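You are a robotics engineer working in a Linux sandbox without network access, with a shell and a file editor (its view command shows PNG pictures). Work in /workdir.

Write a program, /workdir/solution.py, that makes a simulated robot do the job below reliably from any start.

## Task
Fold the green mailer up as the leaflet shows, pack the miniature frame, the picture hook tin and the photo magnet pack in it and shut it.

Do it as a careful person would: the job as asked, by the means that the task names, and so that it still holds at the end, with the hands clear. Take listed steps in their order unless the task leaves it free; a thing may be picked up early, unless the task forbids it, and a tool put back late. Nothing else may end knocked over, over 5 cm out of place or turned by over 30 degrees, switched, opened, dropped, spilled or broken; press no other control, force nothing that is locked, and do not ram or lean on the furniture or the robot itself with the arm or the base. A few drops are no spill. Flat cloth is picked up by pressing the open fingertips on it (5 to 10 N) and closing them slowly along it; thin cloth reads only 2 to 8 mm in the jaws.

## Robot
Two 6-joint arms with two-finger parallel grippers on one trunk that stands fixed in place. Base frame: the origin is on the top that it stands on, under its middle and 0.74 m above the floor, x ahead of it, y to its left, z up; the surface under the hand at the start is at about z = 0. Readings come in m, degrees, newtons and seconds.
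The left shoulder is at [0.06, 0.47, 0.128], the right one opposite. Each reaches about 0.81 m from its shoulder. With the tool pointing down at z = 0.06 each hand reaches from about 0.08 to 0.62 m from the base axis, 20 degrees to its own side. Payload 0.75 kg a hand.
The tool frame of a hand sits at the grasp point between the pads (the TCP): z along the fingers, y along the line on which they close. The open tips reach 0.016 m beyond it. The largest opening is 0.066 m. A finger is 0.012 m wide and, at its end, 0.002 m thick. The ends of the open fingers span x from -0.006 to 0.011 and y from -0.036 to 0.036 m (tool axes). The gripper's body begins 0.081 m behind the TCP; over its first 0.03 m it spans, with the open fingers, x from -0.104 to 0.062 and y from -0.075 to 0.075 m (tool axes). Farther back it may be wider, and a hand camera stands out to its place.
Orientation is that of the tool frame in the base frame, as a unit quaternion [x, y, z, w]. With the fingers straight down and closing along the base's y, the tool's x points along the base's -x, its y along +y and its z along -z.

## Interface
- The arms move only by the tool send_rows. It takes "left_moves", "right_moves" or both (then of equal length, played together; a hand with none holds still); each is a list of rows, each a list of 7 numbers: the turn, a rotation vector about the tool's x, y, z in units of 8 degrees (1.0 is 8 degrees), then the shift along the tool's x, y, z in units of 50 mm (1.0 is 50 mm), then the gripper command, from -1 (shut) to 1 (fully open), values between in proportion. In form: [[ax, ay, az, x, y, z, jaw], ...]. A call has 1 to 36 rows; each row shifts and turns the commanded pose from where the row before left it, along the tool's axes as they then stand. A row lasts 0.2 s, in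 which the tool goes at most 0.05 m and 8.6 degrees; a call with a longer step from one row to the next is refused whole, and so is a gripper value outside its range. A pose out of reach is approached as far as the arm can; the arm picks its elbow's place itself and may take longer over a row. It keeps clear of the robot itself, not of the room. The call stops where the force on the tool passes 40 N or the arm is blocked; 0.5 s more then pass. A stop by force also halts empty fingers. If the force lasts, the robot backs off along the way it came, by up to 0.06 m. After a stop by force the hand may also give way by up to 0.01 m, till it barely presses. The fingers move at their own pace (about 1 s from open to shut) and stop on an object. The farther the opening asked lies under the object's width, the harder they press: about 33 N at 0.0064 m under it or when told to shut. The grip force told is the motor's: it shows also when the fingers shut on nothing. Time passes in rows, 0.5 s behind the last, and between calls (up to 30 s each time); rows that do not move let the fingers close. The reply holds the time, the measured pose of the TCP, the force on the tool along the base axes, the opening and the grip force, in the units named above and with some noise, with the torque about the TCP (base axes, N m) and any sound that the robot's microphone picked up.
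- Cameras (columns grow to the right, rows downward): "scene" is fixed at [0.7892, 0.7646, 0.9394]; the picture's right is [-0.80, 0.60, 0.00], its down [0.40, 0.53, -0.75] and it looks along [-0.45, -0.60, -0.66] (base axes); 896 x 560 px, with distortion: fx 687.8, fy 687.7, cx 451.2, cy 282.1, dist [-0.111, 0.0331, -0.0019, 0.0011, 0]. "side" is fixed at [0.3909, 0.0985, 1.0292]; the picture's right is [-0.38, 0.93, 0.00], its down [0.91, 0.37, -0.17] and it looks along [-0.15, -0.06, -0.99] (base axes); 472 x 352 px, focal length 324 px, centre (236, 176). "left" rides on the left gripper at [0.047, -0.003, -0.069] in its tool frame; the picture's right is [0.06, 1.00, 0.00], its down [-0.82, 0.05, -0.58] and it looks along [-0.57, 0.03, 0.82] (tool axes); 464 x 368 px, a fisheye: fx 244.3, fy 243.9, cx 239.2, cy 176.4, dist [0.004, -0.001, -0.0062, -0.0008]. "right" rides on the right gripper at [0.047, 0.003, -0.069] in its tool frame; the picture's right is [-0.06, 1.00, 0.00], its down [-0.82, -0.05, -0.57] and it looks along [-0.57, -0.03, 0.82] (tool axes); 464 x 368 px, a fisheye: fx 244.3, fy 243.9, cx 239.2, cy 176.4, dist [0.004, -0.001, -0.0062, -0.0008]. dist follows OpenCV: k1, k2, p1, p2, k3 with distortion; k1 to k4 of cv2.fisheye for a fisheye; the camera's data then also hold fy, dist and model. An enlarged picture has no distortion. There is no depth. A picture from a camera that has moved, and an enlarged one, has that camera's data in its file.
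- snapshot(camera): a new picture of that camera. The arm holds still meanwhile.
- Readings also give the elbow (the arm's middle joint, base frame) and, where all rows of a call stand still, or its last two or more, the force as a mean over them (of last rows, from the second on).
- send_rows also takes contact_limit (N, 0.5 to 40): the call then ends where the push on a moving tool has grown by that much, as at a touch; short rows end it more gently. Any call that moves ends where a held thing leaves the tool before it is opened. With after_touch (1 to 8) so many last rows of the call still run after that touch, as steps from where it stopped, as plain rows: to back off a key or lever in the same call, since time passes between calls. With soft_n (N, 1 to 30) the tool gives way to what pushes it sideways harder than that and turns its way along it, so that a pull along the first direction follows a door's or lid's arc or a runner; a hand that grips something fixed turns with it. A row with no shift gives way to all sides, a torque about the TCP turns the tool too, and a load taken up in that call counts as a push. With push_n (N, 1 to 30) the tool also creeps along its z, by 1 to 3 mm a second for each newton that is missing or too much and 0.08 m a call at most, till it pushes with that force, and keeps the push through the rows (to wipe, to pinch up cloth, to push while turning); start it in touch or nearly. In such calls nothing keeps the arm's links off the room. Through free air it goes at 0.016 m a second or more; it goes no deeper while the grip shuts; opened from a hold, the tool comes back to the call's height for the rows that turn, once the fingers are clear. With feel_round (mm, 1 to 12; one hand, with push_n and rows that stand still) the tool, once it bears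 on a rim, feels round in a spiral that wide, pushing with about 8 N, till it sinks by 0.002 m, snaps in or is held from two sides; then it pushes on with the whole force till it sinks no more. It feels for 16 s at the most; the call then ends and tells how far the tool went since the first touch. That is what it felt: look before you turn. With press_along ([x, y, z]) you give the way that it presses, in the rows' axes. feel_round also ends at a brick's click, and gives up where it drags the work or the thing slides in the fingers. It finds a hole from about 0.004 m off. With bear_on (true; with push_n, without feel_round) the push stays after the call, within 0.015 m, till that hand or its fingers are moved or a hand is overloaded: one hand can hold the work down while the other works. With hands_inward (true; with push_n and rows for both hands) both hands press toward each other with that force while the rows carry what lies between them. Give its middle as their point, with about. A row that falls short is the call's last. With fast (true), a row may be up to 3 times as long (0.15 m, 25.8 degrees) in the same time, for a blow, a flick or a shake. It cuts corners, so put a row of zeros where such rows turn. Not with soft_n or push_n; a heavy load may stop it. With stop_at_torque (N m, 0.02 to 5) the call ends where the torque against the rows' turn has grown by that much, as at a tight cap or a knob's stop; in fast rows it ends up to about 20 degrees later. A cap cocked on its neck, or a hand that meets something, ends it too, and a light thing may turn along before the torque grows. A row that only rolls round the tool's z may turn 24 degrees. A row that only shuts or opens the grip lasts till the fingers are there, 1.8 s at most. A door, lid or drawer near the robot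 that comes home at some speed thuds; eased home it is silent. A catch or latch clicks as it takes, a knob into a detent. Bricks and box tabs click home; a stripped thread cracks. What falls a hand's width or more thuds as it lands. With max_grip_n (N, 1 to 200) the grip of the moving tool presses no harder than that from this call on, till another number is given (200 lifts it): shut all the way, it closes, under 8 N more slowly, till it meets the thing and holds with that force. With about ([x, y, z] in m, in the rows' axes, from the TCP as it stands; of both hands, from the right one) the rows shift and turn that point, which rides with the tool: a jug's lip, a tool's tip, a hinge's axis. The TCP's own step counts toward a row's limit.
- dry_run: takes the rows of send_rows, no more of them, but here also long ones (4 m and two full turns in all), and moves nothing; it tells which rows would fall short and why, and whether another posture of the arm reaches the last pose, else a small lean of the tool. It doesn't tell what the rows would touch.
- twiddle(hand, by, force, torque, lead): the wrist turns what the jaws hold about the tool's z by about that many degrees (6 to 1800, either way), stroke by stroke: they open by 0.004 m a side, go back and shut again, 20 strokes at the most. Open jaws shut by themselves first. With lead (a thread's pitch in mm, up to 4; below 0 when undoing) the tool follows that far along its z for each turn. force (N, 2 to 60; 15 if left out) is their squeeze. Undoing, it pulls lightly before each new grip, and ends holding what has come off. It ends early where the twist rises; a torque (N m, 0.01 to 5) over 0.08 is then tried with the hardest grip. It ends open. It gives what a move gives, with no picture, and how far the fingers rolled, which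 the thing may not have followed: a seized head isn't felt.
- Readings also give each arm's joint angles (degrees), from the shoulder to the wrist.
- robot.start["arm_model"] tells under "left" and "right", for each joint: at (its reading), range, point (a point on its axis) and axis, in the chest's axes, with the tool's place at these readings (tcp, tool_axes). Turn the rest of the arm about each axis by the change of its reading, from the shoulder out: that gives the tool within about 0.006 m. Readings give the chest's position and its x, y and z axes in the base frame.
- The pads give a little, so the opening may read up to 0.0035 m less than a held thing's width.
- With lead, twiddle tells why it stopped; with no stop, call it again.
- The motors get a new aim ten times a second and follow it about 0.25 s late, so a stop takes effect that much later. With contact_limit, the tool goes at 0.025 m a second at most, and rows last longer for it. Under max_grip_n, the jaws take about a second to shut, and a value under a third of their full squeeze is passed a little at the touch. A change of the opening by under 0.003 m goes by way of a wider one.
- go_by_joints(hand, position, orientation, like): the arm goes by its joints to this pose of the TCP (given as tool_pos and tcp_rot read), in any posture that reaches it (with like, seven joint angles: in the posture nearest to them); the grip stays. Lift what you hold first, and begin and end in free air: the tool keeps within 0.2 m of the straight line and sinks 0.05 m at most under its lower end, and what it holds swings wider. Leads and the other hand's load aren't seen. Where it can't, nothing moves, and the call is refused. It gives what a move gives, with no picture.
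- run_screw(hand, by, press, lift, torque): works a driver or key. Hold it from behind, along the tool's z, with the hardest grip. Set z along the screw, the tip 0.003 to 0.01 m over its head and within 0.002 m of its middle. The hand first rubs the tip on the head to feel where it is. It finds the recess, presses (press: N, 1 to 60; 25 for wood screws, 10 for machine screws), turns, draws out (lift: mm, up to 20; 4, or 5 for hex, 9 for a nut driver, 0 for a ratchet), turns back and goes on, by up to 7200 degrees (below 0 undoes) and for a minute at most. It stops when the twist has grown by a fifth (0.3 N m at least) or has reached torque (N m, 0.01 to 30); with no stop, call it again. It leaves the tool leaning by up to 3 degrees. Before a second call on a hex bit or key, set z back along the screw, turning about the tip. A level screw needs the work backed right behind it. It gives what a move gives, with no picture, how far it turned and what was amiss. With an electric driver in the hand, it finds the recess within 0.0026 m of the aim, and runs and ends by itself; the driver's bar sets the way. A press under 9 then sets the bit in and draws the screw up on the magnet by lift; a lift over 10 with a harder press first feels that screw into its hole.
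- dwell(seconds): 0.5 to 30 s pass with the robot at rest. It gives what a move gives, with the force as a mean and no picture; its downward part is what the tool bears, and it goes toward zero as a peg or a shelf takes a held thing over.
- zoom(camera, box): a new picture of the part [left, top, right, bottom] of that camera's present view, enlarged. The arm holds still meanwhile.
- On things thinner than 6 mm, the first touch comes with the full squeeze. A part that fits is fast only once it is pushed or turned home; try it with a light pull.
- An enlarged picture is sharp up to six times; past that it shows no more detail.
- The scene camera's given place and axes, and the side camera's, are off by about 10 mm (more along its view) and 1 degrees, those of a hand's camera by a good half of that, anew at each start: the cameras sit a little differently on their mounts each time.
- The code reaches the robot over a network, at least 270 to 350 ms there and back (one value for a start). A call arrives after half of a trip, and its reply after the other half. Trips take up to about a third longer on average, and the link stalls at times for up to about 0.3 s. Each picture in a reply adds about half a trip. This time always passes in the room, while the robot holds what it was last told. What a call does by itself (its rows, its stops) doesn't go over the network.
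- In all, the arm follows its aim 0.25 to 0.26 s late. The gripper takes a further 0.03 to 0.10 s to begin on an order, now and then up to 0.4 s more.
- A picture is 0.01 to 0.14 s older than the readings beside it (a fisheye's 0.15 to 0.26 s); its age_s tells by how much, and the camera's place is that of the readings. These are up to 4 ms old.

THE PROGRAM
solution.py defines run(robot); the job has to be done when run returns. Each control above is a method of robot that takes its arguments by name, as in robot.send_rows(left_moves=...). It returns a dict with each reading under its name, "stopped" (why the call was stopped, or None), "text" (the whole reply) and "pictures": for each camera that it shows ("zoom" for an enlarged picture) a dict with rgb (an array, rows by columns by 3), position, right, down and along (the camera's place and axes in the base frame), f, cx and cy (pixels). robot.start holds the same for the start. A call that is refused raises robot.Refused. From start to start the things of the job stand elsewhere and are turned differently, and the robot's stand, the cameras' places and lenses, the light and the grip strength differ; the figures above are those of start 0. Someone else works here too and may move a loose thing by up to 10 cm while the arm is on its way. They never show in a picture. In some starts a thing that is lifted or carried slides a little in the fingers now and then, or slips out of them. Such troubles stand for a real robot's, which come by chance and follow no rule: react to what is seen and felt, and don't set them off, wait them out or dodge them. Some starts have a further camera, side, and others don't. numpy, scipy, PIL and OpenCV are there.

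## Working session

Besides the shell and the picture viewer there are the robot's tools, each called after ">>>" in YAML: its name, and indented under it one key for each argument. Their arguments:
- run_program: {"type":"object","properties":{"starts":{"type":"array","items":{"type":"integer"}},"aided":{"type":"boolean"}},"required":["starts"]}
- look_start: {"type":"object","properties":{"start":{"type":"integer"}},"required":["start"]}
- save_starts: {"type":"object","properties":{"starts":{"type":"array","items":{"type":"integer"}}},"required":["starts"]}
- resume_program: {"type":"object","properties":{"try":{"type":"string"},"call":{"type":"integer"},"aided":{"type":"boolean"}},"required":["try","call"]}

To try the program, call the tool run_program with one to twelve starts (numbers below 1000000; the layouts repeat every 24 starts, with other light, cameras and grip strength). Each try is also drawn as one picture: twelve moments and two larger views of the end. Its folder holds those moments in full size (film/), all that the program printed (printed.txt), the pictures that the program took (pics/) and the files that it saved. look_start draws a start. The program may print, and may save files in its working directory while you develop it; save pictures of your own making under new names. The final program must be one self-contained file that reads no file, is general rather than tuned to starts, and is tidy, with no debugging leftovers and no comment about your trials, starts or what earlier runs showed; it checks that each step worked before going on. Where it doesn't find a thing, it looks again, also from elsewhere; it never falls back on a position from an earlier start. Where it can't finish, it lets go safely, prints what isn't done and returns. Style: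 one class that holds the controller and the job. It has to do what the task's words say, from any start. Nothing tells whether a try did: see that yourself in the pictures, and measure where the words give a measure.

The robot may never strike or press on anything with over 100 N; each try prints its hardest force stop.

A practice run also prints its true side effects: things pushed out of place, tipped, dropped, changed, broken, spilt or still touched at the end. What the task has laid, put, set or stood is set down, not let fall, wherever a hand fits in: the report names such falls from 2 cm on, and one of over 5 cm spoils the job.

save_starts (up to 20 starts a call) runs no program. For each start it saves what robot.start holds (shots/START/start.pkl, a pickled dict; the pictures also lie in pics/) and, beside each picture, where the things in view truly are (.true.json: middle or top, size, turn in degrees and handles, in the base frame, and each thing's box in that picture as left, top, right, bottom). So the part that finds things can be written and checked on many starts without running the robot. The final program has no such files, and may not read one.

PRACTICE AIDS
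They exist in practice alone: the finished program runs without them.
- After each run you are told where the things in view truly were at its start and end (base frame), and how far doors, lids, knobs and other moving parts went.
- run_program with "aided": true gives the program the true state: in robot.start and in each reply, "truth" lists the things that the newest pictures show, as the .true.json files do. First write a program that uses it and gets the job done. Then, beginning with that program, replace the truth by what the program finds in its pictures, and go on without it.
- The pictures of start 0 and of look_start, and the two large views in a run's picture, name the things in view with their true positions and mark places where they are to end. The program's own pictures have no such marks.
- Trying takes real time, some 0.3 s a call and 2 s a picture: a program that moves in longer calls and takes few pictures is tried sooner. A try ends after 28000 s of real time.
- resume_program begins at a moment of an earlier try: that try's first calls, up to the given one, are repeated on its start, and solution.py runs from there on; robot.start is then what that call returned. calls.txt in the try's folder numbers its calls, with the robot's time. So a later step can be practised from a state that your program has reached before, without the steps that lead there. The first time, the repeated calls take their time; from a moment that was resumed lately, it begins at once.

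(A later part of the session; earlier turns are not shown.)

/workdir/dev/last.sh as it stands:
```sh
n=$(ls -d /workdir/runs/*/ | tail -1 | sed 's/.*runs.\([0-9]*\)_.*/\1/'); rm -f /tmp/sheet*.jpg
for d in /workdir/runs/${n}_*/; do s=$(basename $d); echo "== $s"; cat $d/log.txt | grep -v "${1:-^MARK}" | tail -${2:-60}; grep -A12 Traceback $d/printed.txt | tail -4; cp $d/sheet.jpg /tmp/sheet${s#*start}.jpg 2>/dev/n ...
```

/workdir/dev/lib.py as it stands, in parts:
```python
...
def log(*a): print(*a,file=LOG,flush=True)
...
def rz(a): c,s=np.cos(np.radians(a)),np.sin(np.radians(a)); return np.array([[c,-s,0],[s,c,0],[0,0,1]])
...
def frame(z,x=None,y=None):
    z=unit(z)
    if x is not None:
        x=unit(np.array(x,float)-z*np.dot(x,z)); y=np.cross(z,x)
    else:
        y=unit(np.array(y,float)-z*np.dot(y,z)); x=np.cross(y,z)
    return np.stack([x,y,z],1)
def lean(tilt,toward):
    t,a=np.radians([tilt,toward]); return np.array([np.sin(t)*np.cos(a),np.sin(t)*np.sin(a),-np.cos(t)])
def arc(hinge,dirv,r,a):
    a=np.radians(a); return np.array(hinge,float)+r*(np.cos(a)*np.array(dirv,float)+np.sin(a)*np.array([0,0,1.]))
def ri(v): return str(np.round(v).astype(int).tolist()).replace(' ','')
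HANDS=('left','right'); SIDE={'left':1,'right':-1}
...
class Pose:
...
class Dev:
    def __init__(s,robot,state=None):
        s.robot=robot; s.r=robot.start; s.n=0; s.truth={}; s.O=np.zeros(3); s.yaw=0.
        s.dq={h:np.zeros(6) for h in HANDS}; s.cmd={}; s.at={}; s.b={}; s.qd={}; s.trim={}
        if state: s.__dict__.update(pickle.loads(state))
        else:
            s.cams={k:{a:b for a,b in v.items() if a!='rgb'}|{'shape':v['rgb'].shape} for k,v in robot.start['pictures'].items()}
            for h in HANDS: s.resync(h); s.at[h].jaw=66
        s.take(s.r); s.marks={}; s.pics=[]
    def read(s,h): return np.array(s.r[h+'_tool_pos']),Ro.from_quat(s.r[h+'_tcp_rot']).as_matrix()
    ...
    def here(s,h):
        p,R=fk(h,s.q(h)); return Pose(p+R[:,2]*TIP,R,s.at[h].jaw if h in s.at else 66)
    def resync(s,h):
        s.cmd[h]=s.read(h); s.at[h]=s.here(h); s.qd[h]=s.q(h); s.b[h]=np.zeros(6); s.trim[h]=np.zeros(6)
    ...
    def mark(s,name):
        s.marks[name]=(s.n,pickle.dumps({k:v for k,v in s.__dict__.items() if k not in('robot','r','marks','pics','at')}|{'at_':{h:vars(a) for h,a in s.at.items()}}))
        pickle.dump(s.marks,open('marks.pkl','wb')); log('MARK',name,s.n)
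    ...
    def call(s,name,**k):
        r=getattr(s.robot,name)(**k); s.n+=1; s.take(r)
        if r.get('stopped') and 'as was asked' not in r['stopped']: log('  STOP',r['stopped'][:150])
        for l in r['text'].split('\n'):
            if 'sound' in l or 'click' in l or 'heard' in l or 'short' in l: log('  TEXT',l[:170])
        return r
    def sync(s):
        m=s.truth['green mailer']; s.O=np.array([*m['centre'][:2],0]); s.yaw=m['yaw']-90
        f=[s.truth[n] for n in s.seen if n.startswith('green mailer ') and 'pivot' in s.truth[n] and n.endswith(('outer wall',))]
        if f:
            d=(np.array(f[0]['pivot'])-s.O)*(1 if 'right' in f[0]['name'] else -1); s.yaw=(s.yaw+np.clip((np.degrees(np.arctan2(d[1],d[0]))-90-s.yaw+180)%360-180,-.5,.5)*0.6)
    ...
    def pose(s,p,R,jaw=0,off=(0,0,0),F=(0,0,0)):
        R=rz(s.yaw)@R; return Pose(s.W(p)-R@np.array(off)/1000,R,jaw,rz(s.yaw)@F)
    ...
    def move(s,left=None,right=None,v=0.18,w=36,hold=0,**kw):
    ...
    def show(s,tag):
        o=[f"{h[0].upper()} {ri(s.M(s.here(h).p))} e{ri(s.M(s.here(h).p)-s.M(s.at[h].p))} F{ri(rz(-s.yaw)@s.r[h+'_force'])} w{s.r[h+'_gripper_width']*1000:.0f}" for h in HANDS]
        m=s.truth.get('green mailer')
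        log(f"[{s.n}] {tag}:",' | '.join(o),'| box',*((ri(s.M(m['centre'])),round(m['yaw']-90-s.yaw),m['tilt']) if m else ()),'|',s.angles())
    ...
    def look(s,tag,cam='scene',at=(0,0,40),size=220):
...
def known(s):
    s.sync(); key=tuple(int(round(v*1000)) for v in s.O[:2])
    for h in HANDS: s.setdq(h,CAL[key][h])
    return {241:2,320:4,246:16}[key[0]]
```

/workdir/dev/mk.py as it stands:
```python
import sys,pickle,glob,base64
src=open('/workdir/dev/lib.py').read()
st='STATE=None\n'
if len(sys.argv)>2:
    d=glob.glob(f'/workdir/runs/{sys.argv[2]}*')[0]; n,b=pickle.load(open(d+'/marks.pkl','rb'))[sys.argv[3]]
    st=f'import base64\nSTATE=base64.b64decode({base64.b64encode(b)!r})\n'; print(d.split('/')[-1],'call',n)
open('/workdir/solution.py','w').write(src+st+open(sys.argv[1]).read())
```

>>> run_program:
  starts: [2,4,16]
  aided: true

```text
start 2: the program ran to its end; ended at 27 s after 18 calls; force stops 0; side effects: gift mailer left side is still touched; picture: runs/013_start2/film.png
truly, at the start (base frame, m): green mailer middle [0.241, -0.077, 0.002], turned 94.0 degrees; miniature frame middle [0.311, 0.467, 0.013], turned -179.0 degrees; green mailer inside top [0.237, -0.077, 0.003], turned 94.0 degrees; picture hook tin middle [0.312, 0.382, 0.013], turned -179.0 degrees; photo magnet pack middle [0.313, 0.297, 0.013], turned -179.0 degrees; green mailer left inner wall middle [0.257, -0.282, 0.002], turned to 0.0 degrees (shut 90.0, open 0.0); gift tray middle [0.312, 0.382, 0.006], turned -179.0 degrees; green mailer left wall top middle [0.254, -0.244, 0.002], turned to 0.0 degrees (shut 90.0, open 0.0); green mailer left front ear middle [0.34, -0.185, 0.002], turned to -0.0 degrees (shut 90.0, open 0.0);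 green mailer left outer wall middle [0.251, -0.206, 0.002], turned to -0.0 degrees (shut 90.0, open 0.0); green mailer left back ear middle [0.159, -0.199, 0.002], turned to 0.0 degrees (shut 90.0, open 0.0)
truly, at the end (base frame, m): green mailer middle [0.242, -0.083, 0.002], turned 94.0 degrees; miniature frame middle [0.311, 0.467, 0.013], turned -179.0 degrees; green mailer inside top [0.238, -0.083, 0.003], turned 94.0 degrees; picture hook tin middle [0.312, 0.382, 0.013], turned -179.0 degrees; photo magnet pack middle [0.313, 0.297, 0.013], turned -179.0 degrees; green mailer left outer wall middle [0.252, -0.212, 0.002], turned to -0.0 degrees (shut 90.0, open 0.0); green mailer left wall top middle [0.254, -0.251, 0.002], turned to 3.6 degrees (shut 90.0, open 0.0); green mailer left inner wall middle [0.257, -0.287, 0.011], turned to 11.4 degrees (shut 90.0, open 0.0); green mailer left back ear middle [0.16, -0.204, 0.002], turned to 0.0 degrees (shut 90.0, open 0.0); green mailer left front ear middle [0.341, -0.192, 0.002], turned to 0.0 degrees (shut 90.0, open 0.0); green mailer front wall middle [0.334, -0.077, 0.002], turned to 0.1 degrees (shut 90.0, open 0.0); green mailer back wall middle [0.151, -0.09, 0.002], turned to 0.0 degrees (shut 90.0, open 0.0); green mailer left lid wing middle [0.068, -0.204, 0.002], turned to 0.0 degrees (shut 90.0, open 0.0); green mailer lid middle [0.06, -0.096, 0.002], turned to -0.0 degrees (shut 90.0, open 0.0); green mailer right outer wall middle [0.233, 0.046, 0.002], turned to -0.0 degrees (shut 90.0, open 0.0); green mailer right back ear middle [0.144, 0.025, 0.002], turned to 0.0 degrees (shut 90.0, open 0.0)
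truly, parts that move: green mailer left inner wall turns from 90 (shut) to 0 (open) degrees: 0 at the start, -0.2 to 30.8 on the way, 11.4 at the end; green mailer left wall top turns from 90 (shut) to 0 (open) degrees: 0 at the start, 0 to 19.3 on the way, 3.6 at the end; green mailer left front ear turns from 90 (shut) to 0 (open) degrees: -0 at the start, -0 to -0 on the way, 0 at the end; green mailer left outer wall turns from 90 (shut) to 0 (open) degrees: -0 at the start, -0 to -0 on the way, -0 at the end; green mailer left back ear turns from 90 (shut) to 0 (open) degrees: 0 at the start, 0 to 0 on the way, 0 at the end; green mailer back wall turns from 90 (shut) to 0 (open) degrees: -0 at the start, -0 to -0 on the way, 0 at the end; green mailer front wall turns from 90 (shut) to 0 (open) degrees: 0 at the start, 0 to 0.1 on the way, 0.1 at the end; green mailer left lid wing turns from 90 (shut) to 0 (open) degrees: 0 at the start, 0 to 0 on the way, 0 at the end

start 4: the program ran to its end; ended at 27 s after 18 calls; force stops 2, the hardest at 46 N; side effects: none; picture: runs/013_start4/film.png
truly, at the start (base frame, m): green mailer middle [0.32, -0.036, 0.002], turned 77.0 degrees; miniature frame middle [0.004, 0.314, 0.013], turned -93.0 degrees; green mailer inside top [0.316, -0.035, 0.003], turned 77.0 degrees; picture hook tin middle [0.089, 0.31, 0.013], turned -93.0 degrees; photo magnet pack middle [0.174, 0.306, 0.013], turned -93.0 degrees; green mailer left inner wall middle [0.274, -0.237, 0.002], turned to 0.0 degrees (shut 90.0, open 0.0); green mailer left wall top middle [0.283, -0.199, 0.002], turned to 0.0 degrees (shut 90.0, open 0.0); green mailer left front ear middle [0.383, -0.168, 0.002], turned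 to -0.0 degrees (shut 90.0, open 0.0); green mailer left outer wall middle [0.291, -0.161, 0.002], turned to -0.0 degrees (shut 90.0, open 0.0); gift tray middle [0.089, 0.31, 0.006], turned -93.0 degrees; green mailer right inner wall middle [0.366, 0.165, 0.002], turned to 0.0 degrees (shut 90.0, open 0.0); green mailer left back ear middle [0.206, -0.128, 0.002], turned to 0.0 degrees (shut 90.0, open 0.0); green mailer right wall top middle [0.357, 0.128, 0.002], turned to 0.0 degrees (shut 90.0, open 0.0)
truly, at the end (base frame, m): green mailer middle [0.321, -0.038, 0.002], turned 77.0 degrees; miniature frame middle [0.004, 0.314, 0.013], turned -93.0 degrees; green mailer inside top [0.317, -0.037, 0.003], turned 77.0 degrees; picture hook tin middle [0.089, 0.31, 0.013], turned -93.0 degrees; photo magnet pack middle [0.174, 0.306, 0.013], turned -93.0 degrees; green mailer left outer wall middle [0.293, -0.164, 0.002], turned to -0.0 degrees (shut 90.0, open 0.0); green mailer left wall top middle [0.284, -0.202, 0.002], turned to 0.2 degrees (shut 90.0, open 0.0); green mailer left back ear middle [0.207, -0.13, 0.002], turned to 0.0 degrees (shut 90.0, open 0.0); green mailer left front ear middle [0.384, -0.17, 0.002], turned to 0.0 degrees (shut 90.0, open 0.0); green mailer left inner wall middle [0.276, -0.239, 0.002], turned to 0.0 degrees (shut 90.0, open 0.0); green mailer back wall middle [0.231, -0.018, 0.002], turned to -0.0 degrees (shut 90.0, open 0.0); green mailer front wall middle [0.41, -0.058, 0.002], turned to 0.1 degrees (shut 90.0, open 0.0); green mailer left lid wing middle [0.12, -0.104, 0.002], turned to 0.0 degrees (shut 90.0, open 0.0); green mailer lid middle [0.143, 0.002, 0.002], turned to 0.0 degrees (shut 90.0, open 0.0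); green mailer right outer wall middle [0.349, 0.088, 0.002], turned to -0.0 degrees (shut 90.0, open 0.0); green mailer right back ear middle [0.258, 0.094, 0.002], turned to 0.0 degrees (shut 90.0, open 0.0)
truly, parts that move: green mailer left inner wall turns from 90 (shut) to 0 (open) degrees: 0 at the start, 0 to 0 on the way, 0 at the end; green mailer left wall top turns from 90 (shut) to 0 (open) degrees: 0 at the start, 0 to 0.2 on the way, 0.2 at the end; green mailer left front ear turns from 90 (shut) to 0 (open) degrees: -0 at the start, -0 to -0 on the way, 0 at the end; green mailer left outer wall turns from 90 (shut) to 0 (open) degrees: -0 at the start, -0 to -0 on the way, -0 at the end; green mailer right inner wall turns from 90 (shut) to 0 (open) degrees: 0 at the start, 0 to 0 on the way, 0 at the end; green mailer left back ear turns from 90 (shut) to 0 (open) degrees: 0 at the start, 0 to 0 on the way, 0 at the end; green mailer right wall top turns from 90 (shut) to 0 (open) degrees: 0 at the start, 0 to 0 on the way, 0 at the end; green mailer back wall turns from 90 (shut) to 0 (open) degrees: -0 at the start, -0 to -0 on the way, -0 at the end

start 16: the program ran to its end; ended at 26 s after 18 calls; force stops 0; side effects: gift mailer left side is still touched; picture: runs/013_start16/film.png
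truly, at the start (base frame, m): green mailer middle [0.246, -0.076, 0.002], turned 67.0 degrees; miniature frame middle [0.013, 0.308, 0.013], turned -92.0 degrees; green mailer inside top [0.243, -0.074, 0.003], turned 67.0 degrees; picture hook tin middle [0.098, 0.305, 0.013], turned -92.0 degrees; photo magnet pack middle [0.183, 0.301, 0.013], turned -92.0 degrees; green mailer left front ear middle [0.285, -0.217, 0.002], turned to -0.0 degrees (shut 90.0, open 0.0); green mailer left inner wall middle [0.166, -0.266, 0.002], turned to 0.0 degrees (shut 90.0, open 0.0); green mailer right inner wall middle [0.327, 0.114, 0.002], turned to 0.0 degrees (shut 90.0, open 0.0); gift tray middle [0.098, 0.305, 0.006], turned -92.0 degrees; green mailer left wall top middle [0.181, -0.231, 0.002], turned to 0.0 degrees (shut 90.0, open 0.0); green mailer right wall top middle [0.312, 0.079, 0.002], turned to 0.0 degrees (shut 90.0, open 0.0); green mailer left outer wall middle [0.196, -0.195, 0.002], turned to -0.0 degrees (shut 90.0, open 0.0); green mailer right back ear middle [0.208, 0.065, 0.002], turned to 0.0 degrees (shut 90.0, open 0.0); green mailer right outer wall middle [0.297, 0.043, 0.002], turned to -0.0 degrees (shut 90.0, open 0.0); green mailer right lid wing middle [0.121, 0.095, 0.002], turned to 0.0 degrees (shut 90.0, open 0.0); green mailer front wall middle [0.331, -0.112, 0.002], turned to 0.0 degrees (shut 90.0, open 0.0)
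truly, at the end (base frame, m): green mailer middle [0.247, -0.073, 0.002], turned 67.0 degrees; miniature frame middle [0.013, 0.308, 0.013], turned -92.0 degrees; green mailer inside top [0.243, -0.071, 0.003], turned 67.0 degrees; picture hook tin middle [0.098, 0.305, 0.013], turned -92.0 degrees; photo magnet pack middle [0.183, 0.301, 0.013], turned -92.0 degrees; green mailer left outer wall middle [0.196, -0.192, 0.002], turned to -0.0 degrees (shut 90.0, open 0.0); green mailer left wall top middle [0.181, -0.227, 0.002], turned to 0.3 degrees (shut 90.0, open 0.0); green mailer left front ear middle [0.285, -0.214, 0.002], turned to 0.0 degrees (shut 90.0, open 0.0); green mailer left back ear middle [0.118, -0.143, 0.002], turned to 0.0 degrees (shut 90.0, open 0.0); green mailer left inner wall middle [0.166, -0.263, 0.002], turned to -0.0 degrees (shut 90.0, open 0.0); green mailer front wall middle [0.331, -0.109, 0.002], turned to 0.1 degrees (shut 90.0, open 0.0); green mailer back wall middle [0.162, -0.037, 0.002], turned to 0.0 degrees (shut 90.0, open 0.0); green mailer left lid wing middle [0.037, -0.102, 0.002], turned to 0.0 degrees (shut 90.0, open 0.0); green mailer lid middle [0.079, -0.002, 0.002], turned to -0.0 degrees (shut 90.0, open 0.0); green mailer right outer wall middle [0.297, 0.046, 0.002], turned to -0.0 degrees (shut 90.0, open 0.0); green mailer right front ear middle [0.375, -0.002, 0.002], turned to -0.0 degrees (shut 90.0, open 0.0)
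truly, parts that move: green mailer left front ear turns from 90 (shut) to 0 (open) degrees: -0 at the start, -0 to -0 on the way, 0 at the end; green mailer left inner wall turns from 90 (shut) to 0 (open) degrees: 0 at the start, 0 to 0 on the way, -0 at the end; green mailer right inner wall turns from 90 (shut) to 0 (open) degrees: 0 at the start, 0 to 0 on the way, 0 at the end; green mailer left wall top turns from 90 (shut) to 0 (open) degrees: 0 at the start, 0 to 0.3 on the way, 0.3 at the end; green mailer right wall top turns from 90 (shut) to 0 (open) degrees: 0 at the start, 0 to 0 on the way, 0 at the end; green mailer left outer wall turns from 90 (shut) to 0 (open) degrees: -0 at the start, -0 to 0.1 on the way, -0 at the end; green mailer right back ear turns from 90 (shut) to 0 (open) degrees: 0 at the start, 0 to 0 on the way, 0 at the end; green mailer right outer wall turns from 90 (shut) to 0 (open) degrees: -0 at the start, -0 to -0 on the way, -0 at the end
```

```bash
cd /workdir; bash dev/last.sh
```

```text
== 013_start16
  TEXT right hand out of reach, approached as far as the arm can: row 17 (row 17: the arm would meet the robot's body; short by 0.01 m and 0.0 degrees)
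[1] hover: L [3,-86,15] e[3,0,3] F[1,-1,3] w0 | R [2,-228,37] e[2,-1,10] F[1,0,4] w66 | box [0,0,2] 0 0 | 
[2] press hinge: L [2,-85,7] e[2,1,5] F[6,-11,28] w0 | R [1,-229,37] e[1,-1,9] F[2,1,5] w66 | box [0,2,2] 0 0 | 
[4] hold: L [1,-117,6] e[1,3,4] F[-5,3,19] w0 | R [1,-229,36] e[1,-2,9] F[1,1,4] w66 | box [0,3,2] 0 0 | 
  TEXT right hand out of reach, approached as far as the arm can: row 2 (row 2: the arm would meet the robot's body; short by 0.006 m and 0.0 degrees)
[5] down: L [1,-117,6] e[1,3,4] F[0,0,18] w0 | R [1,-229,36] e[1,-5,23] F[1,-1,3] w66 | box [0,3,2] 0 0 | 
[6] slide: L [1,-117,6] e[1,3,4] F[0,0,20] w0 | R [3,-210,38] e[3,2,25] F[0,-5,-1] w66 | box [0,3,2] 0 0 | 
[8] lift: L [1,-117,6] e[1,3,4] F[0,0,18] w0 | R [0,-196,85] e[0,-1,23] F[1,-6,-4] w66 | box [0,3,2] 0 0 | 
[10] off: L [1,-117,6] e[1,3,4] F[-1,1,20] w0 | R [-1,-237,94] e[-1,-2,23] F[0,5,1] w66 | box [0,3,2] 0 0 | 
[11] off: L [1,-117,6] e[1,3,4] F[-1,1,20] w0 | R [-1,-237,94] e[-1,-2,23] F[0,5,1] w66 | box [0,3,2] 0 0 | 
[12] down: L [1,-117,6] e[1,3,4] F[0,0,19] w0 | R [1,-228,35] e[1,-5,22] F[1,-1,2] w66 | box [0,3,2] 0 0 | 
[13] slide: L [1,-117,6] e[1,3,4] F[-1,-1,18] w0 | R [2,-203,44] e[2,9,31] F[1,-6,-1] w66 | box [0,3,2] 0 0 | 
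[15] lift: L [1,-117,6] e[1,3,4] F[-1,-1,19] w0 | R [0,-193,86] e[0,1,25] F[1,-5,-4] w66 | box [0,3,2] 0 0 | 
[17] off: L [1,-117,6] e[1,3,4] F[-1,1,20] w0 | R [0,-237,96] e[0,-2,24] F[-1,5,2] w66 | box [0,3,2] 0 0 | 
[18] off: L [1,-117,6] e[1,3,4] F[-1,1,20] w0 | R [0,-237,96] e[0,-2,24] F[-1,5,2] w66 | box [0,3,2] 0 0 | 
== 013_start2
[1] hover: L [-1,-82,9] e[-1,4,-3] F[0,-1,2] w0 | R [2,-233,39] e[2,0,2] F[1,1,3] w66 | box [0,0,2] 0 0 | 
[2] press hinge: L [-1,-83,9] e[-1,3,7] F[0,-1,26] w0 | R [2,-232,38] e[2,0,1] F[2,-1,4] w66 | box [0,-1,2] 0 0 | 
[4] hold: L [3,-119,9] e[3,1,7] F[0,1,19] w0 | R [1,-233,37] e[1,0,1] F[0,-1,3] w66 | box [1,-7,2] 0 0 | 
[5] down: L [3,-119,9] e[3,1,7] F[-1,6,20] w0 | R [2,-231,23] e[2,-2,1] F[-1,-1,7] w66 | box [1,-7,2] 0 0 | 
[6] slide: L [3,-119,9] e[3,1,7] F[-1,8,23] w0 | R [7,-222,23] e[7,-5,1] F[-6,-15,5] w66 | box [2,-6,2] 0 0 | 
[8] lift: L [3,-118,9] e[3,2,7] F[-1,7,23] w0 | R [7,-202,74] e[7,-2,3] F[3,-4,-2] w66 | box [1,-6,2] 0 0 | liw=31 lwt=14
[10] off: L [3,-118,9] e[3,2,7] F[-1,7,22] w0 | R [4,-239,84] e[4,0,3] F[1,0,-7] w66 | box [1,-6,2] 0 0 | liw=10
[11] off: L [3,-118,9] e[3,2,7] F[-1,7,22] w0 | R [4,-239,84] e[4,0,3] F[1,0,-7] w66 | box [1,-6,2] 0 0 | liw=10
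[12] down: L [3,-118,9] e[3,2,7] F[-1,4,21] w0 | R [2,-230,23] e[2,-2,1] F[1,-1,8] w65 | box [1,-6,2] 0 0 | liw=10
[13] slide: L [3,-119,9] e[3,1,7] F[-1,5,21] w0 | R [3,-205,30] e[3,12,7] F[-4,-1,0] w66 | box [1,-6,2] 0 0 | liw=15 lwt=3
[15] lift: L [3,-119,9] e[3,1,7] F[0,4,22] w0 | R [-3,-194,72] e[-3,6,1] F[1,0,-8] w66 | box [1,-6,2] 0 0 | liw=31 lwt=19
[17] off: L [3,-119,9] e[3,1,7] F[-1,4,23] w0 | R [3,-240,83] e[3,0,2] F[1,0,-5] w66 | box [1,-6,2] 0 0 | liw=11 lwt=4
[18] off: L [3,-119,9] e[3,1,7] F[-1,4,23] w0 | R [3,-240,83] e[3,0,2] F[1,0,-5] w66 | box [1,-6,2] 0 0 | liw=11 lwt=4
== 013_start4
[1] hover: L [-2,-84,11] e[-2,2,-1] F[0,0,2] w0 | R [3,-258,17] e[3,2,3] F[2,1,4] w0 | box [0,0,2] 0 0 | 
[2] press hinge: L [-1,-86,5] e[-1,0,3] F[-5,1,32] w0 | R [2,-258,17] e[2,2,3] F[2,0,4] w0 | box [0,-1,2] 0 0 | 
[4] hold: L [1,-116,5] e[1,4,3] F[7,-7,21] w0 | R [2,-258,16] e[2,2,2] F[1,-1,3] w0 | box [1,-1,2] 0 0 | 
[5] down: L [1,-116,5] e[1,4,3] F[5,-6,20] w0 | R [3,-256,2] e[3,0,1] F[1,0,4] w0 | box [1,-1,2] 0 0 | 
  STOP stopped in row 3 (right hand): the force on the tool passed its limit at 40 N (the readings are from after the stop); the commanded pose is now the me
[6] slide: L [1,-116,6] e[0,0,0] F[-2,3,3] w0 | R [3,-252,3] e[0,0,0] F[3,3,0] w0 | box [1,-2,2] 0 0 | 
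[8] lift: L [1,-116,6] e[0,0,0] F[-2,2,0] w0 | R [-1,-226,48] e[-1,1,0] F[1,0,-6] w0 | box [1,-2,2] 0 0 | 
[10] off: L [1,-116,6] e[0,0,0] F[-1,2,1] w0 | R [-2,-268,56] e[-2,-1,-3] F[4,5,-1] w0 | box [1,-2,2] 0 0 | 
[11] off: L [1,-116,6] e[0,0,0] F[-1,2,1] w0 | R [-2,-268,56] e[-2,-1,-3] F[4,5,-1] w0 | box [1,-2,2] 0 0 | 
[12] down: L [1,-116,6] e[0,0,0] F[0,2,2] w0 | R [1,-258,2] e[1,-2,1] F[-3,-11,27] w0 | box [1,-2,2] 0 0 | 
  STOP stopped in row 3 (right hand): the force on the tool passed its limit at 46 N (the readings are from after the stop); the commanded pose is now the me
[13] slide: L [1,-116,6] e[0,0,0] F[-3,5,0] w0 | R [1,-258,2] e[0,0,0] F[-2,-5,4] w0 | box [1,-2,2] 0 0 | 
[15] lift: L [1,-116,6] e[0,0,0] F[-3,3,-1] w0 | R [-5,-218,49] e[-5,9,1] F[0,0,-5] w0 | box [1,-2,2] 0 0 | 
[17] off: L [1,-116,7] e[0,0,0] F[-2,2,0] w0 | R [-2,-265,59] e[-2,1,0] F[5,5,-2] w0 | box [1,-2,2] 0 0 | 
[18] off: L [1,-116,7] e[0,0,0] F[-2,2,0] w0 | R [-2,-265,59] e[-2,1,0] F[5,5,-2] w0 | box [1,-2,2] 0 0 | 
```

```bash
cd /workdir
cat > dev/e8.py <<'E'
def touch(s,h,g,depth=22):
    s.move(**{h:[Pose(g.p-[0,0,depth/1000],g.R,g.jaw)]},v=0.03,contact_limit=7)
    return s.here(h).p-g.p
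def run(robot):
    s=Dev(robot); st=known(s)
    Rl=frame(lean(45,-90),x=(-1,0,0))
    def R(t): return frame(lean(t,90),x=(-1,0,0))
    off=(0,-np.sign(R(0)[1,1])*33,0); X=86; H=(X,-90,1.5); L=53.8; D=(0,-1,0)
    g=s.pose((X,-154,12),R(50),66,off); gl=s.pose((90,40,15),Rl)
    s.move(right=[s.pose((X,-154,120),R(50),66,off),g],left=[s.pose((90,40,120),Rl),gl]); s.show('hover')
    zt=12+touch(s,'right',g)[2]*1000; zl=15+touch(s,'left',gl)[2]*1000; log('touch',zt,zl)
    s.move(left=[s.pose((90,40,zl),Rl,F=(0,0,-8))],right=[s.pose((X,-152,zt),R(50),66,off,F=(0,0,-1))]); s.show('hold')
    N=3
    s.move(right=[s.pose((X,-143.8,zt),R(50),66,off,F=(0,1,-1)),s.pose((X,-143.8,zt),R(50),66,off,F=(0,N,-1))],v=0.03); s.show('slide')
    P=lambda r,a,t,F=0: s.pose(arc(H,D,r,a)+[0,0,zt-1.5],R(t),66,off,F=-arc((0,0,0),D,F,a))
    s.move(right=[P(L,a,50,N) for a in np.arange(5,46,5)],v=0.06); s.show('lift')
    s.look('lift',at=(X,-110,30),size=100)
    s.move(right=[P(L+12,45,50),P(L+12,8,50)],v=.1); s.show('off')
    s.move(right=[P(L-12,10,50),P(L-16,30,45)],v=.06); s.show('under'); s.mark('under')
    T=lambda a: np.interp(a,(30,100,150),(45,10,5))
    a0=30
    for a1 in(60,90,120,150,165):
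        s.move(right=[P(38,a,T(a)) for a in np.arange(a0,a1+1,15)],v=.08); s.show(f'at {a1}')
        if a1 in(90,150): s.look(f'{a1}',at=(X,-90,30),size=100)
        a0=max(15,a1-75)
        s.move(right=[P(38,a,T(a)) for a in np.arange(a1,a0-1,-15)],v=.1); s.show(f'back')
    s.call('dwell',seconds=10); s.show('wait'); s.look('end',at=(X,-90,30),size=100)
E
python3 - <<'E'
import re
p='/workdir/dev/lib.py'; t=open(p).read()
t=t.replace("""F{ri(rz(-s.yaw)@s.r[h+'_force'])} w{s.r[h+'_gripper_width']*1000:.0f}" for h in HANDS]""","""F{ri(rz(-s.yaw)@s.r[h+'_force'])} w{s.r[h+'_gripper_width']*1000:.0f}" for h in HANDS if s.shown.get(h) is None or np.linalg.norm(s.shown[h]-s.here(h).p)>0.002]
        s.shown={h:s.here(h).p for h in HANDS}""")
t=t.replace("s.qd={}; s.trim={}","s.qd={}; s.trim={}; s.shown={}")
open(p,'w').write(t)
E
python3 dev/mk.py dev/e8.py
```

```text
(no output)
```

>>> run_program:
  starts: [2]
  aided: true

```text
start 2: the program ran to its end; ended at 55 s after 23 calls; force stops 0; side effects: gift mailer front is still touched; picture: runs/014_start2/film.png
truly, at the start (base frame, m): green mailer middle [0.241, -0.077, 0.002], turned 94.0 degrees; miniature frame middle [0.311, 0.467, 0.013], turned -179.0 degrees; green mailer inside top [0.237, -0.077, 0.003], turned 94.0 degrees; picture hook tin middle [0.312, 0.382, 0.013], turned -179.0 degrees; photo magnet pack middle [0.313, 0.297, 0.013], turned -179.0 degrees; green mailer left inner wall middle [0.257, -0.282, 0.002], turned to 0.0 degrees (shut 90.0, open 0.0); gift tray middle [0.312, 0.382, 0.006], turned -179.0 degrees; green mailer left wall top middle [0.254, -0.244, 0.002], turned to 0.0 degrees (shut 90.0, open 0.0); green mailer left front ear middle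 [0.34, -0.185, 0.002], turned to -0.0 degrees (shut 90.0, open 0.0); green mailer left outer wall middle [0.251, -0.206, 0.002], turned to -0.0 degrees (shut 90.0, open 0.0); green mailer left back ear middle [0.159, -0.199, 0.002], turned to 0.0 degrees (shut 90.0, open 0.0)
truly, at the end (base frame, m): green mailer middle [0.238, -0.071, 0.002], turned 95.0 degrees; miniature frame middle [0.311, 0.467, 0.013], turned -179.0 degrees; green mailer inside top [0.234, -0.072, 0.003], turned 95.0 degrees; picture hook tin middle [0.312, 0.382, 0.013], turned -179.0 degrees; photo magnet pack middle [0.313, 0.297, 0.013], turned -179.0 degrees; green mailer front wall middle [0.33, -0.063, 0.002], turned to 0.0 degrees (shut 90.0, open 0.0); green mailer right front ear middle [0.318, 0.052, 0.002], turned to 0.0 degrees (shut 90.0, open 0.0); green mailer left front ear middle [0.339, -0.178, 0.002], turned to 0.0 degrees (shut 90.0, open 0.0); green mailer right outer wall middle [0.226, 0.057, 0.002], turned to 0.0 degrees (shut 90.0, open 0.0); green mailer left outer wall middle [0.25, -0.2, 0.002], turned to 0.0 degrees (shut 90.0, open 0.0); green mailer left wall top middle [0.254, -0.239, 0.002], turned to -0.0 degrees (shut 90.0, open 0.0); green mailer right wall top middle [0.222, 0.096, 0.002], turned to -0.0 degrees (shut 90.0, open 0.0); green mailer left inner wall middle [0.258, -0.277, 0.002], turned to -0.0 degrees (shut 90.0, open 0.0); green mailer right inner wall middle [0.219, 0.134, 0.002], turned to -0.0 degrees (shut 90.0, open 0.0); green mailer back wall middle [0.146, -0.08, 0.002], turned to -0.0 degrees (shut 90.0, open 0.0); green mailer right back ear middle [0.137, 0.035, 0.002], turned to 0.0 degrees (shut 90.0, open 0.0)
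truly, parts that move: green mailer left inner wall turns from 90 (shut) to 0 (open) degrees: 0 at the start, 0 to 0 on the way, -0 at the end; green mailer left wall top turns from 90 (shut) to 0 (open) degrees: 0 at the start, 0 to 0 on the way, -0 at the end; green mailer left front ear turns from 90 (shut) to 0 (open) degrees: -0 at the start, -0 to -0 on the way, 0 at the end; green mailer left outer wall turns from 90 (shut) to 0 (open) degrees: -0 at the start, -0 to -0 on the way, 0 at the end; green mailer left back ear turns from 90 (shut) to 0 (open) degrees: 0 at the start, 0 to 0 on the way, 0 at the end; green mailer front wall turns from 90 (shut) to 0 (open) degrees: 0 at the start, 0 to 0 on the way, 0 at the end; green mailer right front ear turns from 90 (shut) to 0 (open) degrees: -0 at the start, -0 to -0 on the way, 0 at the end; green mailer right outer wall turns from 90 (shut) to 0 (open) degrees: -0 at the start, -0 to -0 on the way, 0 at the end
```

```bash
cd /workdir; bash dev/last.sh
```

```text
== 014_start2
[1] hover: L [93,41,13] e[3,1,-2] F[0,-1,2] w0 | R [88,-132,39] e[2,0,2] F[1,1,3] w66 | box [0,0,2] 0 0 | 
touch 1.9230399060564984 6.962240577999598
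[4] hold: L [90,44,7] e[0,4,0] F[5,-8,0] w0 | R [88,-131,29] e[2,0,1] F[0,0,-6] w66 | box [-2,3,2] 1 0 | 
[5] slide: R [88,-116,31] e[2,7,4] F[-4,-2,2] w66 | box [-2,4,2] 1 0 | 
[6] lift: R [84,-103,66] e[-2,4,1] F[1,0,-6] w66 | box [-2,4,2] 1 0 | 
[8] off: R [87,-133,40] e[1,1,4] F[0,0,3] w66 | box [-2,4,2] 1 0 | 
[9] under: R [89,-99,47] e[3,1,3] F[2,0,-5] w66 | box [-2,4,2] 1 0 | 
[10] at 60: R [86,-80,54] e[0,0,3] F[-5,-4,-1] w66 | box [-2,4,2] 1 0 | 
[11] back: R [89,-102,37] e[3,1,2] F[1,1,3] w66 | box [-3,5,2] 1 0 | 
[12] at 90: R [85,-57,51] e[-1,1,3] F[-6,-5,0] w66 | box [-3,5,2] 1 0 | 
[14] back: R [89,-103,38] e[3,0,3] F[2,1,3] w66 | box [-3,5,2] 1 0 | 
[15] at 120: R [85,-37,42] e[-1,1,2] F[-6,-7,-1] w66 | box [-3,5,2] 1 0 | 
[16] back: R [88,-90,52] e[2,1,3] F[6,4,-3] w66 | box [-3,5,2] 1 0 | 
[17] at 150: R [85,-23,27] e[-1,1,3] F[-6,-7,0] w66 | box [-3,5,2] 1 0 | 
[19] back: R [86,-69,53] e[0,0,2] F[8,6,-2] w66 | box [-3,5,2] 1 0 | 
[20] at 165: R [87,-18,18] e[1,2,4] F[-5,-6,2] w66 | box [-3,5,2] 1 0 | 
[21] back: R [88,-57,51] e[2,1,2] F[7,7,-2] w66 | box [-3,5,2] 1 0 | 
[22] wait:  | box [-3,6,2] 1 0 | 
```

```bash
cd /workdir; python3 - <<'E'
t=open('dev/e8.py').read()
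a=t.index("    s.move(left=[s.pose((90,40,zl)"); b=t.index("    s.move(right=[P(L+12,45,50)")
t=t[:a]+'''    s.move(left=[s.pose((90,40,zl),Rl,F=(0,0,-8))]); s.sync()
    P=lambda r,a,t,F=0: s.pose(arc(H,D,r,a)+[0,0,zt-1.5],R(t),66,off,F=-arc((0,0,0),D,F,a))
    for N,dn in((3,4),(5,4),(5,7),(2,4)):
        s.move(right=[s.pose((X,-152,zt+8),R(50),66,off),s.pose((X,-152,zt),R(50),66,off),s.pose((X,-152,zt),R(50),66,off,F=(0,0,-dn))],v=.06); s.show('down')
        s.move(right=[s.pose((X,-143.8,zt),R(50),66,off,F=(0,1,-dn)),s.pose((X,-143.8,zt),R(50),66,off,F=(0,N,-dn))],v=0.02); s.show('slide')
        s.move(right=[P(L,0,50,N)]+[P(L,a,50,N) for a in np.arange(5,46,5)],v=0.06); s.show('lift')
        s.look('lift',at=(X,-110,30),size=100)
        if s.truth['green mailer left front ear']['now']>15: break
        s.move(right=[s.pose((X,-152,30),R(50),66,off)]); s.sync()
    else: return
'''+t[b:]
open('dev/e8.py','w').write(t)
E
python3 dev/mk.py dev/e8.py
```

```text
(no output)
```

>>> run_program:
  starts: [2]
  aided: true

```text
start 2: the program ran to its end; ended at 72 s after 34 calls; force stops 1, the hardest at 40 N; side effects: none; picture: runs/015_start2/film.png
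truly, at the start (base frame, m): green mailer middle [0.241, -0.077, 0.002], turned 94.0 degrees; miniature frame middle [0.311, 0.467, 0.013], turned -179.0 degrees; green mailer inside top [0.237, -0.077, 0.003], turned 94.0 degrees; picture hook tin middle [0.312, 0.382, 0.013], turned -179.0 degrees; photo magnet pack middle [0.313, 0.297, 0.013], turned -179.0 degrees; green mailer left inner wall middle [0.257, -0.282, 0.002], turned to 0.0 degrees (shut 90.0, open 0.0); gift tray middle [0.312, 0.382, 0.006], turned -179.0 degrees; green mailer left wall top middle [0.254, -0.244, 0.002], turned to 0.0 degrees (shut 90.0, open 0.0); green mailer left front ear middle [0.34, -0.185, 0.002], turned to -0.0 degrees (shut 90.0, open 0.0); green mailer left outer wall middle [0.251, -0.206, 0.002], turned to -0.0 degrees (shut 90.0, open 0.0); green mailer left back ear middle [0.159, -0.199, 0.002], turned to 0.0 degrees (shut 90.0, open 0.0)
truly, at the end (base frame, m): green mailer middle [0.23, -0.04, 0.002], turned 98.0 degrees; miniature frame middle [0.311, 0.467, 0.013], turned -179.0 degrees; green mailer inside top [0.226, -0.041, 0.003], turned 98.0 degrees; picture hook tin middle [0.312, 0.382, 0.013], turned -179.0 degrees; photo magnet pack middle [0.313, 0.297, 0.013], turned -179.0 degrees; green mailer front wall middle [0.321, -0.028, 0.002], turned to 0.0 degrees (shut 90.0, open 0.0); green mailer left front ear middle [0.335, -0.139, 0.014], turned to 28.5 degrees (shut 90.0, open 0.0); green mailer right front ear middle [0.304, 0.086, 0.002], turned to 0.5 degrees (shut 90.0, open 0.0); green mailer left outer wall middle [0.247, -0.168, 0.002], turned to 0.0 degrees (shut 90.0, open 0.0); green mailer left wall top middle [0.253, -0.206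, 0.002], turned to -0.0 degrees (shut 90.0, open 0.0); green mailer right outer wall middle [0.212, 0.088, 0.002], turned to 0.0 degrees (shut 90.0, open 0.0); green mailer left inner wall middle [0.258, -0.244, 0.002], turned to -0.0 degrees (shut 90.0, open 0.0); green mailer right wall top middle [0.207, 0.126, 0.002], turned to 0.0 degrees (shut 90.0, open 0.0); green mailer left back ear middle [0.156, -0.167, 0.002], turned to 0.0 degrees (shut 90.0, open 0.0); green mailer back wall middle [0.139, -0.053, 0.002], turned to -0.0 degrees (shut 90.0, open 0.0); green mailer right back ear middle [0.124, 0.062, 0.002], turned to 0.5 degrees (shut 90.0, open 0.0)
truly, parts that move: green mailer left inner wall turns from 90 (shut) to 0 (open) degrees: 0 at the start, 0 to 0 on the way, -0 at the end; green mailer left wall top turns from 90 (shut) to 0 (open) degrees: 0 at the start, 0 to 0 on the way, -0 at the end; green mailer left front ear turns from 90 (shut) to 0 (open) degrees: -0 at the start, -0 to 58.5 on the way, 28.5 at the end; green mailer left outer wall turns from 90 (shut) to 0 (open) degrees: -0 at the start, -0 to -0 on the way, 0 at the end; green mailer left back ear turns from 90 (shut) to 0 (open) degrees: 0 at the start, 0 to 0 on the way, 0 at the end; green mailer front wall turns from 90 (shut) to 0 (open) degrees: 0 at the start, 0 to 0 on the way, 0 at the end; green mailer right front ear turns from 90 (shut) to 0 (open) degrees: -0 at the start, -0 to 0.5 on the way, 0.5 at the end; green mailer right outer wall turns from 90 (shut) to 0 (open) degrees: -0 at the start, -0 to 0.5 on the way, 0 at the end
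```

```bash
cd /workdir; bash dev/last.sh
```

```text
== 015_start2
[1] hover: L [94,42,14] e[4,2,-1] F[0,-1,2] w0 | R [88,-132,39] e[2,0,2] F[1,1,3] w66 | box [0,0,2] 0 0 | 
touch 1.793338982887617 6.9598613757870424
[5] down: L [93,39,7] e[1,4,0] F[4,-8,-1] w0 | R [87,-132,27] e[1,-2,0] F[1,0,8] w65 | box [0,0,2] 0 0 | 
[6] slide: R [89,-124,27] e[3,-1,0] F[-5,-5,5] w66 | box [-1,0,2] 0 0 | 
[7] lift: R [83,-102,66] e[-3,4,1] F[0,-1,-6] w66 | box [0,3,2] 0 0 | lfe=2
[10] down: R [86,-132,27] e[0,-1,0] F[2,0,8] w65 | box [-1,0,2] 0 0 | lfe=2
  STOP stopped in row 4 (right hand): the force on the tool passed its limit at 40 N (the readings are from after the stop); the commanded pose is now the me
[11] slide: R [87,-123,27] e[0,0,0] F[1,2,0] w66 | box [-1,0,2] 0 0 | lfe=3
[12] lift: R [81,-104,65] e[-5,3,0] F[0,0,-6] w66 | box [-3,5,2] 0 0 | lfe=13 rfe=0
[15] down: R [88,-136,26] e[2,-5,-1] F[3,2,12] w64 | box [0,0,2] 0 0 | lfe=13 rfe=0
[16] slide: R [90,-131,27] e[4,-9,0] F[-9,-16,16] w66 | box [0,0,2] 0 0 | lfe=13 rfe=0
[17] lift: R [81,-104,63] e[-5,3,-2] F[1,-1,-8] w66 | box [0,0,2] 0 0 | lfe=48 rfe=0 row=0
[19] off: R [90,-137,39] e[4,-3,3] F[1,0,3] w66 | box [0,0,2] 0 0 | lfe=21 rfe=0
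[20] under: R [91,-102,46] e[5,-3,2] F[0,0,-5] w66 | box [-1,4,2] 1 0 | lfe=33 rfe=0
[21] at 60: R [90,-84,53] e[4,-4,2] F[-6,-4,-1] w66 | box [-2,5,2] 1 0 | lfe=54 rfe=0
[22] back: R [90,-106,37] e[4,-2,2] F[1,1,3] w66 | box [-1,7,2] 1 0 | lfe=25 rfe=0
[23] at 90: R [89,-61,50] e[3,-3,2] F[-6,-6,1] w66 | box [-4,21,2] 2 0 | lfe=58 rbe=0 rfe=0
[25] back: R [90,-105,39] e[4,-2,4] F[1,1,3] w66 | box [-6,26,2] 3 0 | lfe=29 rbe=0 rfe=0
[26] at 120: R [87,-40,42] e[1,-2,2] F[-6,-6,0] w66 | box [-6,26,2] 3 0 | lfe=28 rbe=0 rfe=0
[27] back: R [89,-93,52] e[3,-3,3] F[8,4,-3] w66 | box [-6,26,2] 3 0 | lfe=28 rbe=0 rfe=0
[28] at 150: R [87,-27,26] e[1,-3,3] F[-6,-7,0] w66 | box [-6,26,2] 3 0 | lfe=28 rbe=0 rfe=0
[30] back: R [89,-71,54] e[3,-1,3] F[7,6,-2] w66 | box [-6,26,2] 3 0 | lfe=28 rbe=0 rfe=0
[31] at 165: R [93,-25,17] e[7,-5,3] F[-6,-10,4] w66 | box [-4,26,2] 3 0 | lfe=28 rbe=0 rfe=0
[32] back: R [91,-60,50] e[5,-2,2] F[8,7,-2] w66 | box [-4,26,2] 3 0 | lfe=28 rbe=0 rfe=0
[33] wait:  | box [-4,26,2] 3 0 | lfe=28 rbe=0 rfe=0
```

```bash
cd /workdir; cat >> dev/lib.py <<'E'
def touch(s,h,g,depth=22):
    s.move(**{h:[Pose(g.p-[0,0,depth/1000],g.R,g.jaw)]},v=0.03,contact_limit=7)
    return s.here(h).p-g.p
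def bear(s,h,n=8,rows=10,along=(0,0,-1)):
    R=s.cmd[h][1]; s.call('send_rows',**{h+'_moves':[[0.]*6+[s.at[h].jaw/33-1]]*rows},push_n=n,bear_on=True,press_along=(R.T@rz(s.yaw)@np.array(along,float)).tolist())
    s.resync(h)
E
python3 - <<'E'
t=open('/workdir/dev/e8.py').read()
t=t[t.index('def run'):]
t=t.replace("; zl=15+touch(s,'left',gl)[2]*1000; log('touch',zt,zl)","; log('touch',zt)")
t=t.replace("s.move(left=[s.pose((90,40,zl),Rl,F=(0,0,-8))]); s.sync()","bear(s,'left'); s.show('bear'); s.sync()")
t=t.replace("((3,4),(5,4),(5,7),(2,4))","((2,4),(3,4),(3,5),(2,4))")
t=t.replace("for a1 in(60,90,120,150,165)","for a1 in(75,105,135,150,165)").replace("a1 in(90,150)","a1 in(105,150)").replace("a0=max(15,a1-75)","a0=max(15,a1-90)")
open('/workdir/dev/e8.py','w').write(t)
E
python3 dev/mk.py dev/e8.py
```

```text
(no output)
```

>>> run_program:
  starts: [2]
  aided: true

```text
start 2: the program ran to its end; ended at 83 s after 38 calls; force stops 0; side effects: gift mailer front is still touched; picture: runs/016_start2/film.png
truly, at the start (base frame, m): green mailer middle [0.241, -0.077, 0.002], turned 94.0 degrees; miniature frame middle [0.311, 0.467, 0.013], turned -179.0 degrees; green mailer inside top [0.237, -0.077, 0.003], turned 94.0 degrees; picture hook tin middle [0.312, 0.382, 0.013], turned -179.0 degrees; photo magnet pack middle [0.313, 0.297, 0.013], turned -179.0 degrees; green mailer left inner wall middle [0.257, -0.282, 0.002], turned to 0.0 degrees (shut 90.0, open 0.0); gift tray middle [0.312, 0.382, 0.006], turned -179.0 degrees; green mailer left wall top middle [0.254, -0.244, 0.002], turned to 0.0 degrees (shut 90.0, open 0.0); green mailer left front ear middle [0.34, -0.185, 0.002], turned to -0.0 degrees (shut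 90.0, open 0.0); green mailer left outer wall middle [0.251, -0.206, 0.002], turned to -0.0 degrees (shut 90.0, open 0.0); green mailer left back ear middle [0.159, -0.199, 0.002], turned to 0.0 degrees (shut 90.0, open 0.0)
truly, at the end (base frame, m): green mailer middle [0.241, -0.073, 0.002], turned 95.0 degrees; miniature frame middle [0.311, 0.467, 0.013], turned -179.0 degrees; green mailer inside top [0.237, -0.073, 0.003], turned 95.0 degrees; picture hook tin middle [0.312, 0.382, 0.013], turned -179.0 degrees; photo magnet pack middle [0.313, 0.297, 0.013], turned -179.0 degrees; green mailer front wall middle [0.333, -0.064, 0.002], turned to 0.0 degrees (shut 90.0, open 0.0); green mailer left front ear middle [0.34, -0.156, 0.027], turned to 85.6 degrees (shut 90.0, open 0.0); green mailer right front ear middle [0.321, 0.05, 0.002], turned to 0.1 degrees (shut 90.0, open 0.0); green mailer left outer wall middle [0.253, -0.201, 0.002], turned to 0.0 degrees (shut 90.0, open 0.0); green mailer right outer wall middle [0.23, 0.056, 0.002], turned to 0.0 degrees (shut 90.0, open 0.0); green mailer left wall top middle [0.257, -0.24, 0.002], turned to -0.0 degrees (shut 90.0, open 0.0); green mailer right wall top middle [0.226, 0.095, 0.002], turned to -0.0 degrees (shut 90.0, open 0.0); green mailer left inner wall middle [0.26, -0.278, 0.002], turned to -0.0 degrees (shut 90.0, open 0.0); green mailer left back ear middle [0.162, -0.196, 0.002], turned to 0.0 degrees (shut 90.0, open 0.0); green mailer right inner wall middle [0.222, 0.133, 0.002], turned to -0.0 degrees (shut 90.0, open 0.0); green mailer back wall middle [0.15, -0.081, 0.002], turned to -0.0 degrees (shut 90.0, open 0.0)
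truly, parts that move: green mailer left inner wall turns from 90 (shut) to 0 (open) degrees: 0 at the start, 0 to 0 on the way, -0 at the end; green mailer left wall top turns from 90 (shut) to 0 (open) degrees: 0 at the start, 0 to 0 on the way, -0 at the end; green mailer left front ear turns from 90 (shut) to 0 (open) degrees: -0 at the start, -0 to 158.9 on the way, 85.6 at the end; green mailer left outer wall turns from 90 (shut) to 0 (open) degrees: -0 at the start, -0 to -0 on the way, 0 at the end; green mailer left back ear turns from 90 (shut) to 0 (open) degrees: 0 at the start, 0 to 0 on the way, 0 at the end; green mailer front wall turns from 90 (shut) to 0 (open) degrees: 0 at the start, 0 to 0 on the way, 0 at the end; green mailer right front ear turns from 90 (shut) to 0 (open) degrees: -0 at the start, -0 to 0.1 on the way, 0.1 at the end; green mailer right outer wall turns from 90 (shut) to 0 (open) degrees: -0 at the start, -0 to -0 on the way, 0 at the end
```

```bash
cd /workdir; bash dev/last.sh
```

```text
== 016_start2
[1] hover: L [93,42,13] e[3,2,-2] F[0,-1,2] w0 | R [89,-133,39] e[3,-1,2] F[1,1,3] w66 | box [0,0,2] 0 0 | 
touch 1.819889285299931
[3] bear: L [95,38,7] e[0,0,0] F[-2,5,12] w0 | R [90,-134,27] e[-1,0,0] F[2,2,-1] w66 | box [0,0,2] 0 0 | 
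[4] down: R [83,-133,27] e[-3,-2,0] F[2,1,7] w65 | box [0,0,2] 0 0 | 
[5] slide: R [86,-127,27] e[0,-5,0] F[-6,-11,10] w66 | box [0,0,2] 0 0 | 
[6] lift: R [82,-104,67] e[-4,3,2] F[1,1,-5] w66 | box [0,0,2] 1 0 | 
[9] down: R [84,-132,27] e[-2,-1,-1] F[2,1,8] w65 | box [0,0,2] 0 0 | 
[10] slide: R [85,-124,27] e[-1,-2,0] F[-5,-14,11] w66 | box [0,0,2] 0 0 | 
[11] lift: R [80,-103,67] e[-6,3,2] F[1,-1,-7] w66 | box [0,2,2] 0 0 | lfe=1
[14] down: R [83,-133,26] e[-3,-2,-1] F[4,1,10] w64 | box [0,0,2] 0 0 | lfe=1
[15] slide: R [85,-129,27] e[-1,-6,-1] F[-8,-13,10] w66 | box [0,0,2] 0 0 | lfe=1
[16] lift: R [81,-102,67] e[-5,4,1] F[1,0,-5] w66 | box [0,2,2] 0 0 | lfe=3
[19] down: R [83,-133,26] e[-3,-2,-1] F[0,1,7] w65 | box [0,0,2] 0 0 | lfe=3
[20] slide: R [86,-128,27] e[0,-6,0] F[-5,-5,4] w66 | box [0,0,2] 0 0 | lfe=3
[21] lift: R [80,-104,67] e[-6,3,2] F[0,0,-6] w66 | box [0,0,2] 0 0 | lfe=16
[23] off: R [85,-133,40] e[-1,1,4] F[1,0,3] w66 | box [0,0,2] 0 0 | lfe=16
[24] under: R [85,-100,47] e[-1,-1,3] F[0,-1,-5] w66 | box [0,0,2] 0 0 | lfe=38
[25] at 75: R [85,-71,52] e[-1,-1,1] F[-6,-5,-1] w66 | box [0,0,2] 0 0 | lfe=76
[26] back: R [85,-103,39] e[-1,0,4] F[1,1,4] w66 | box [0,0,2] 0 0 | lfe=37
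[27] at 105: R [83,-50,46] e[-3,-2,2] F[-6,-7,-1] w66 | box [0,0,2] 0 0 | lfe=104
[29] back: R [85,-103,39] e[-1,0,4] F[1,0,4] w66 | box [0,0,2] 0 0 | lfe=54
[30] at 135: R [83,-32,34] e[-3,-2,2] F[-6,-7,0] w66 | box [0,0,2] 0 0 | lfe=133
[31] back: R [83,-90,51] e[-3,1,2] F[7,4,-2] w66 | box [0,0,2] 0 0 | lfe=68
[32] at 150: R [83,-24,26] e[-3,1,3] F[-6,-5,0] w66 | box [0,0,2] 0 0 | lfe=150
[34] back: R [84,-79,54] e[-2,1,2] F[8,5,-2] w66 | box [0,0,2] 0 0 | lfe=79
[35] at 165: L [100,31,7] e[5,-1,0] F[-1,2,9] w0 | R [85,-21,20] e[-1,-1,6] F[-6,-11,5] w66 | box [0,0,2] 0 0 | lfe=159
[36] back: R [84,-69,53] e[-2,1,2] F[8,6,-2] w66 | box [0,0,2] 0 0 | lfe=86
[37] wait:  | box [0,0,2] 0 0 | lfe=86
```

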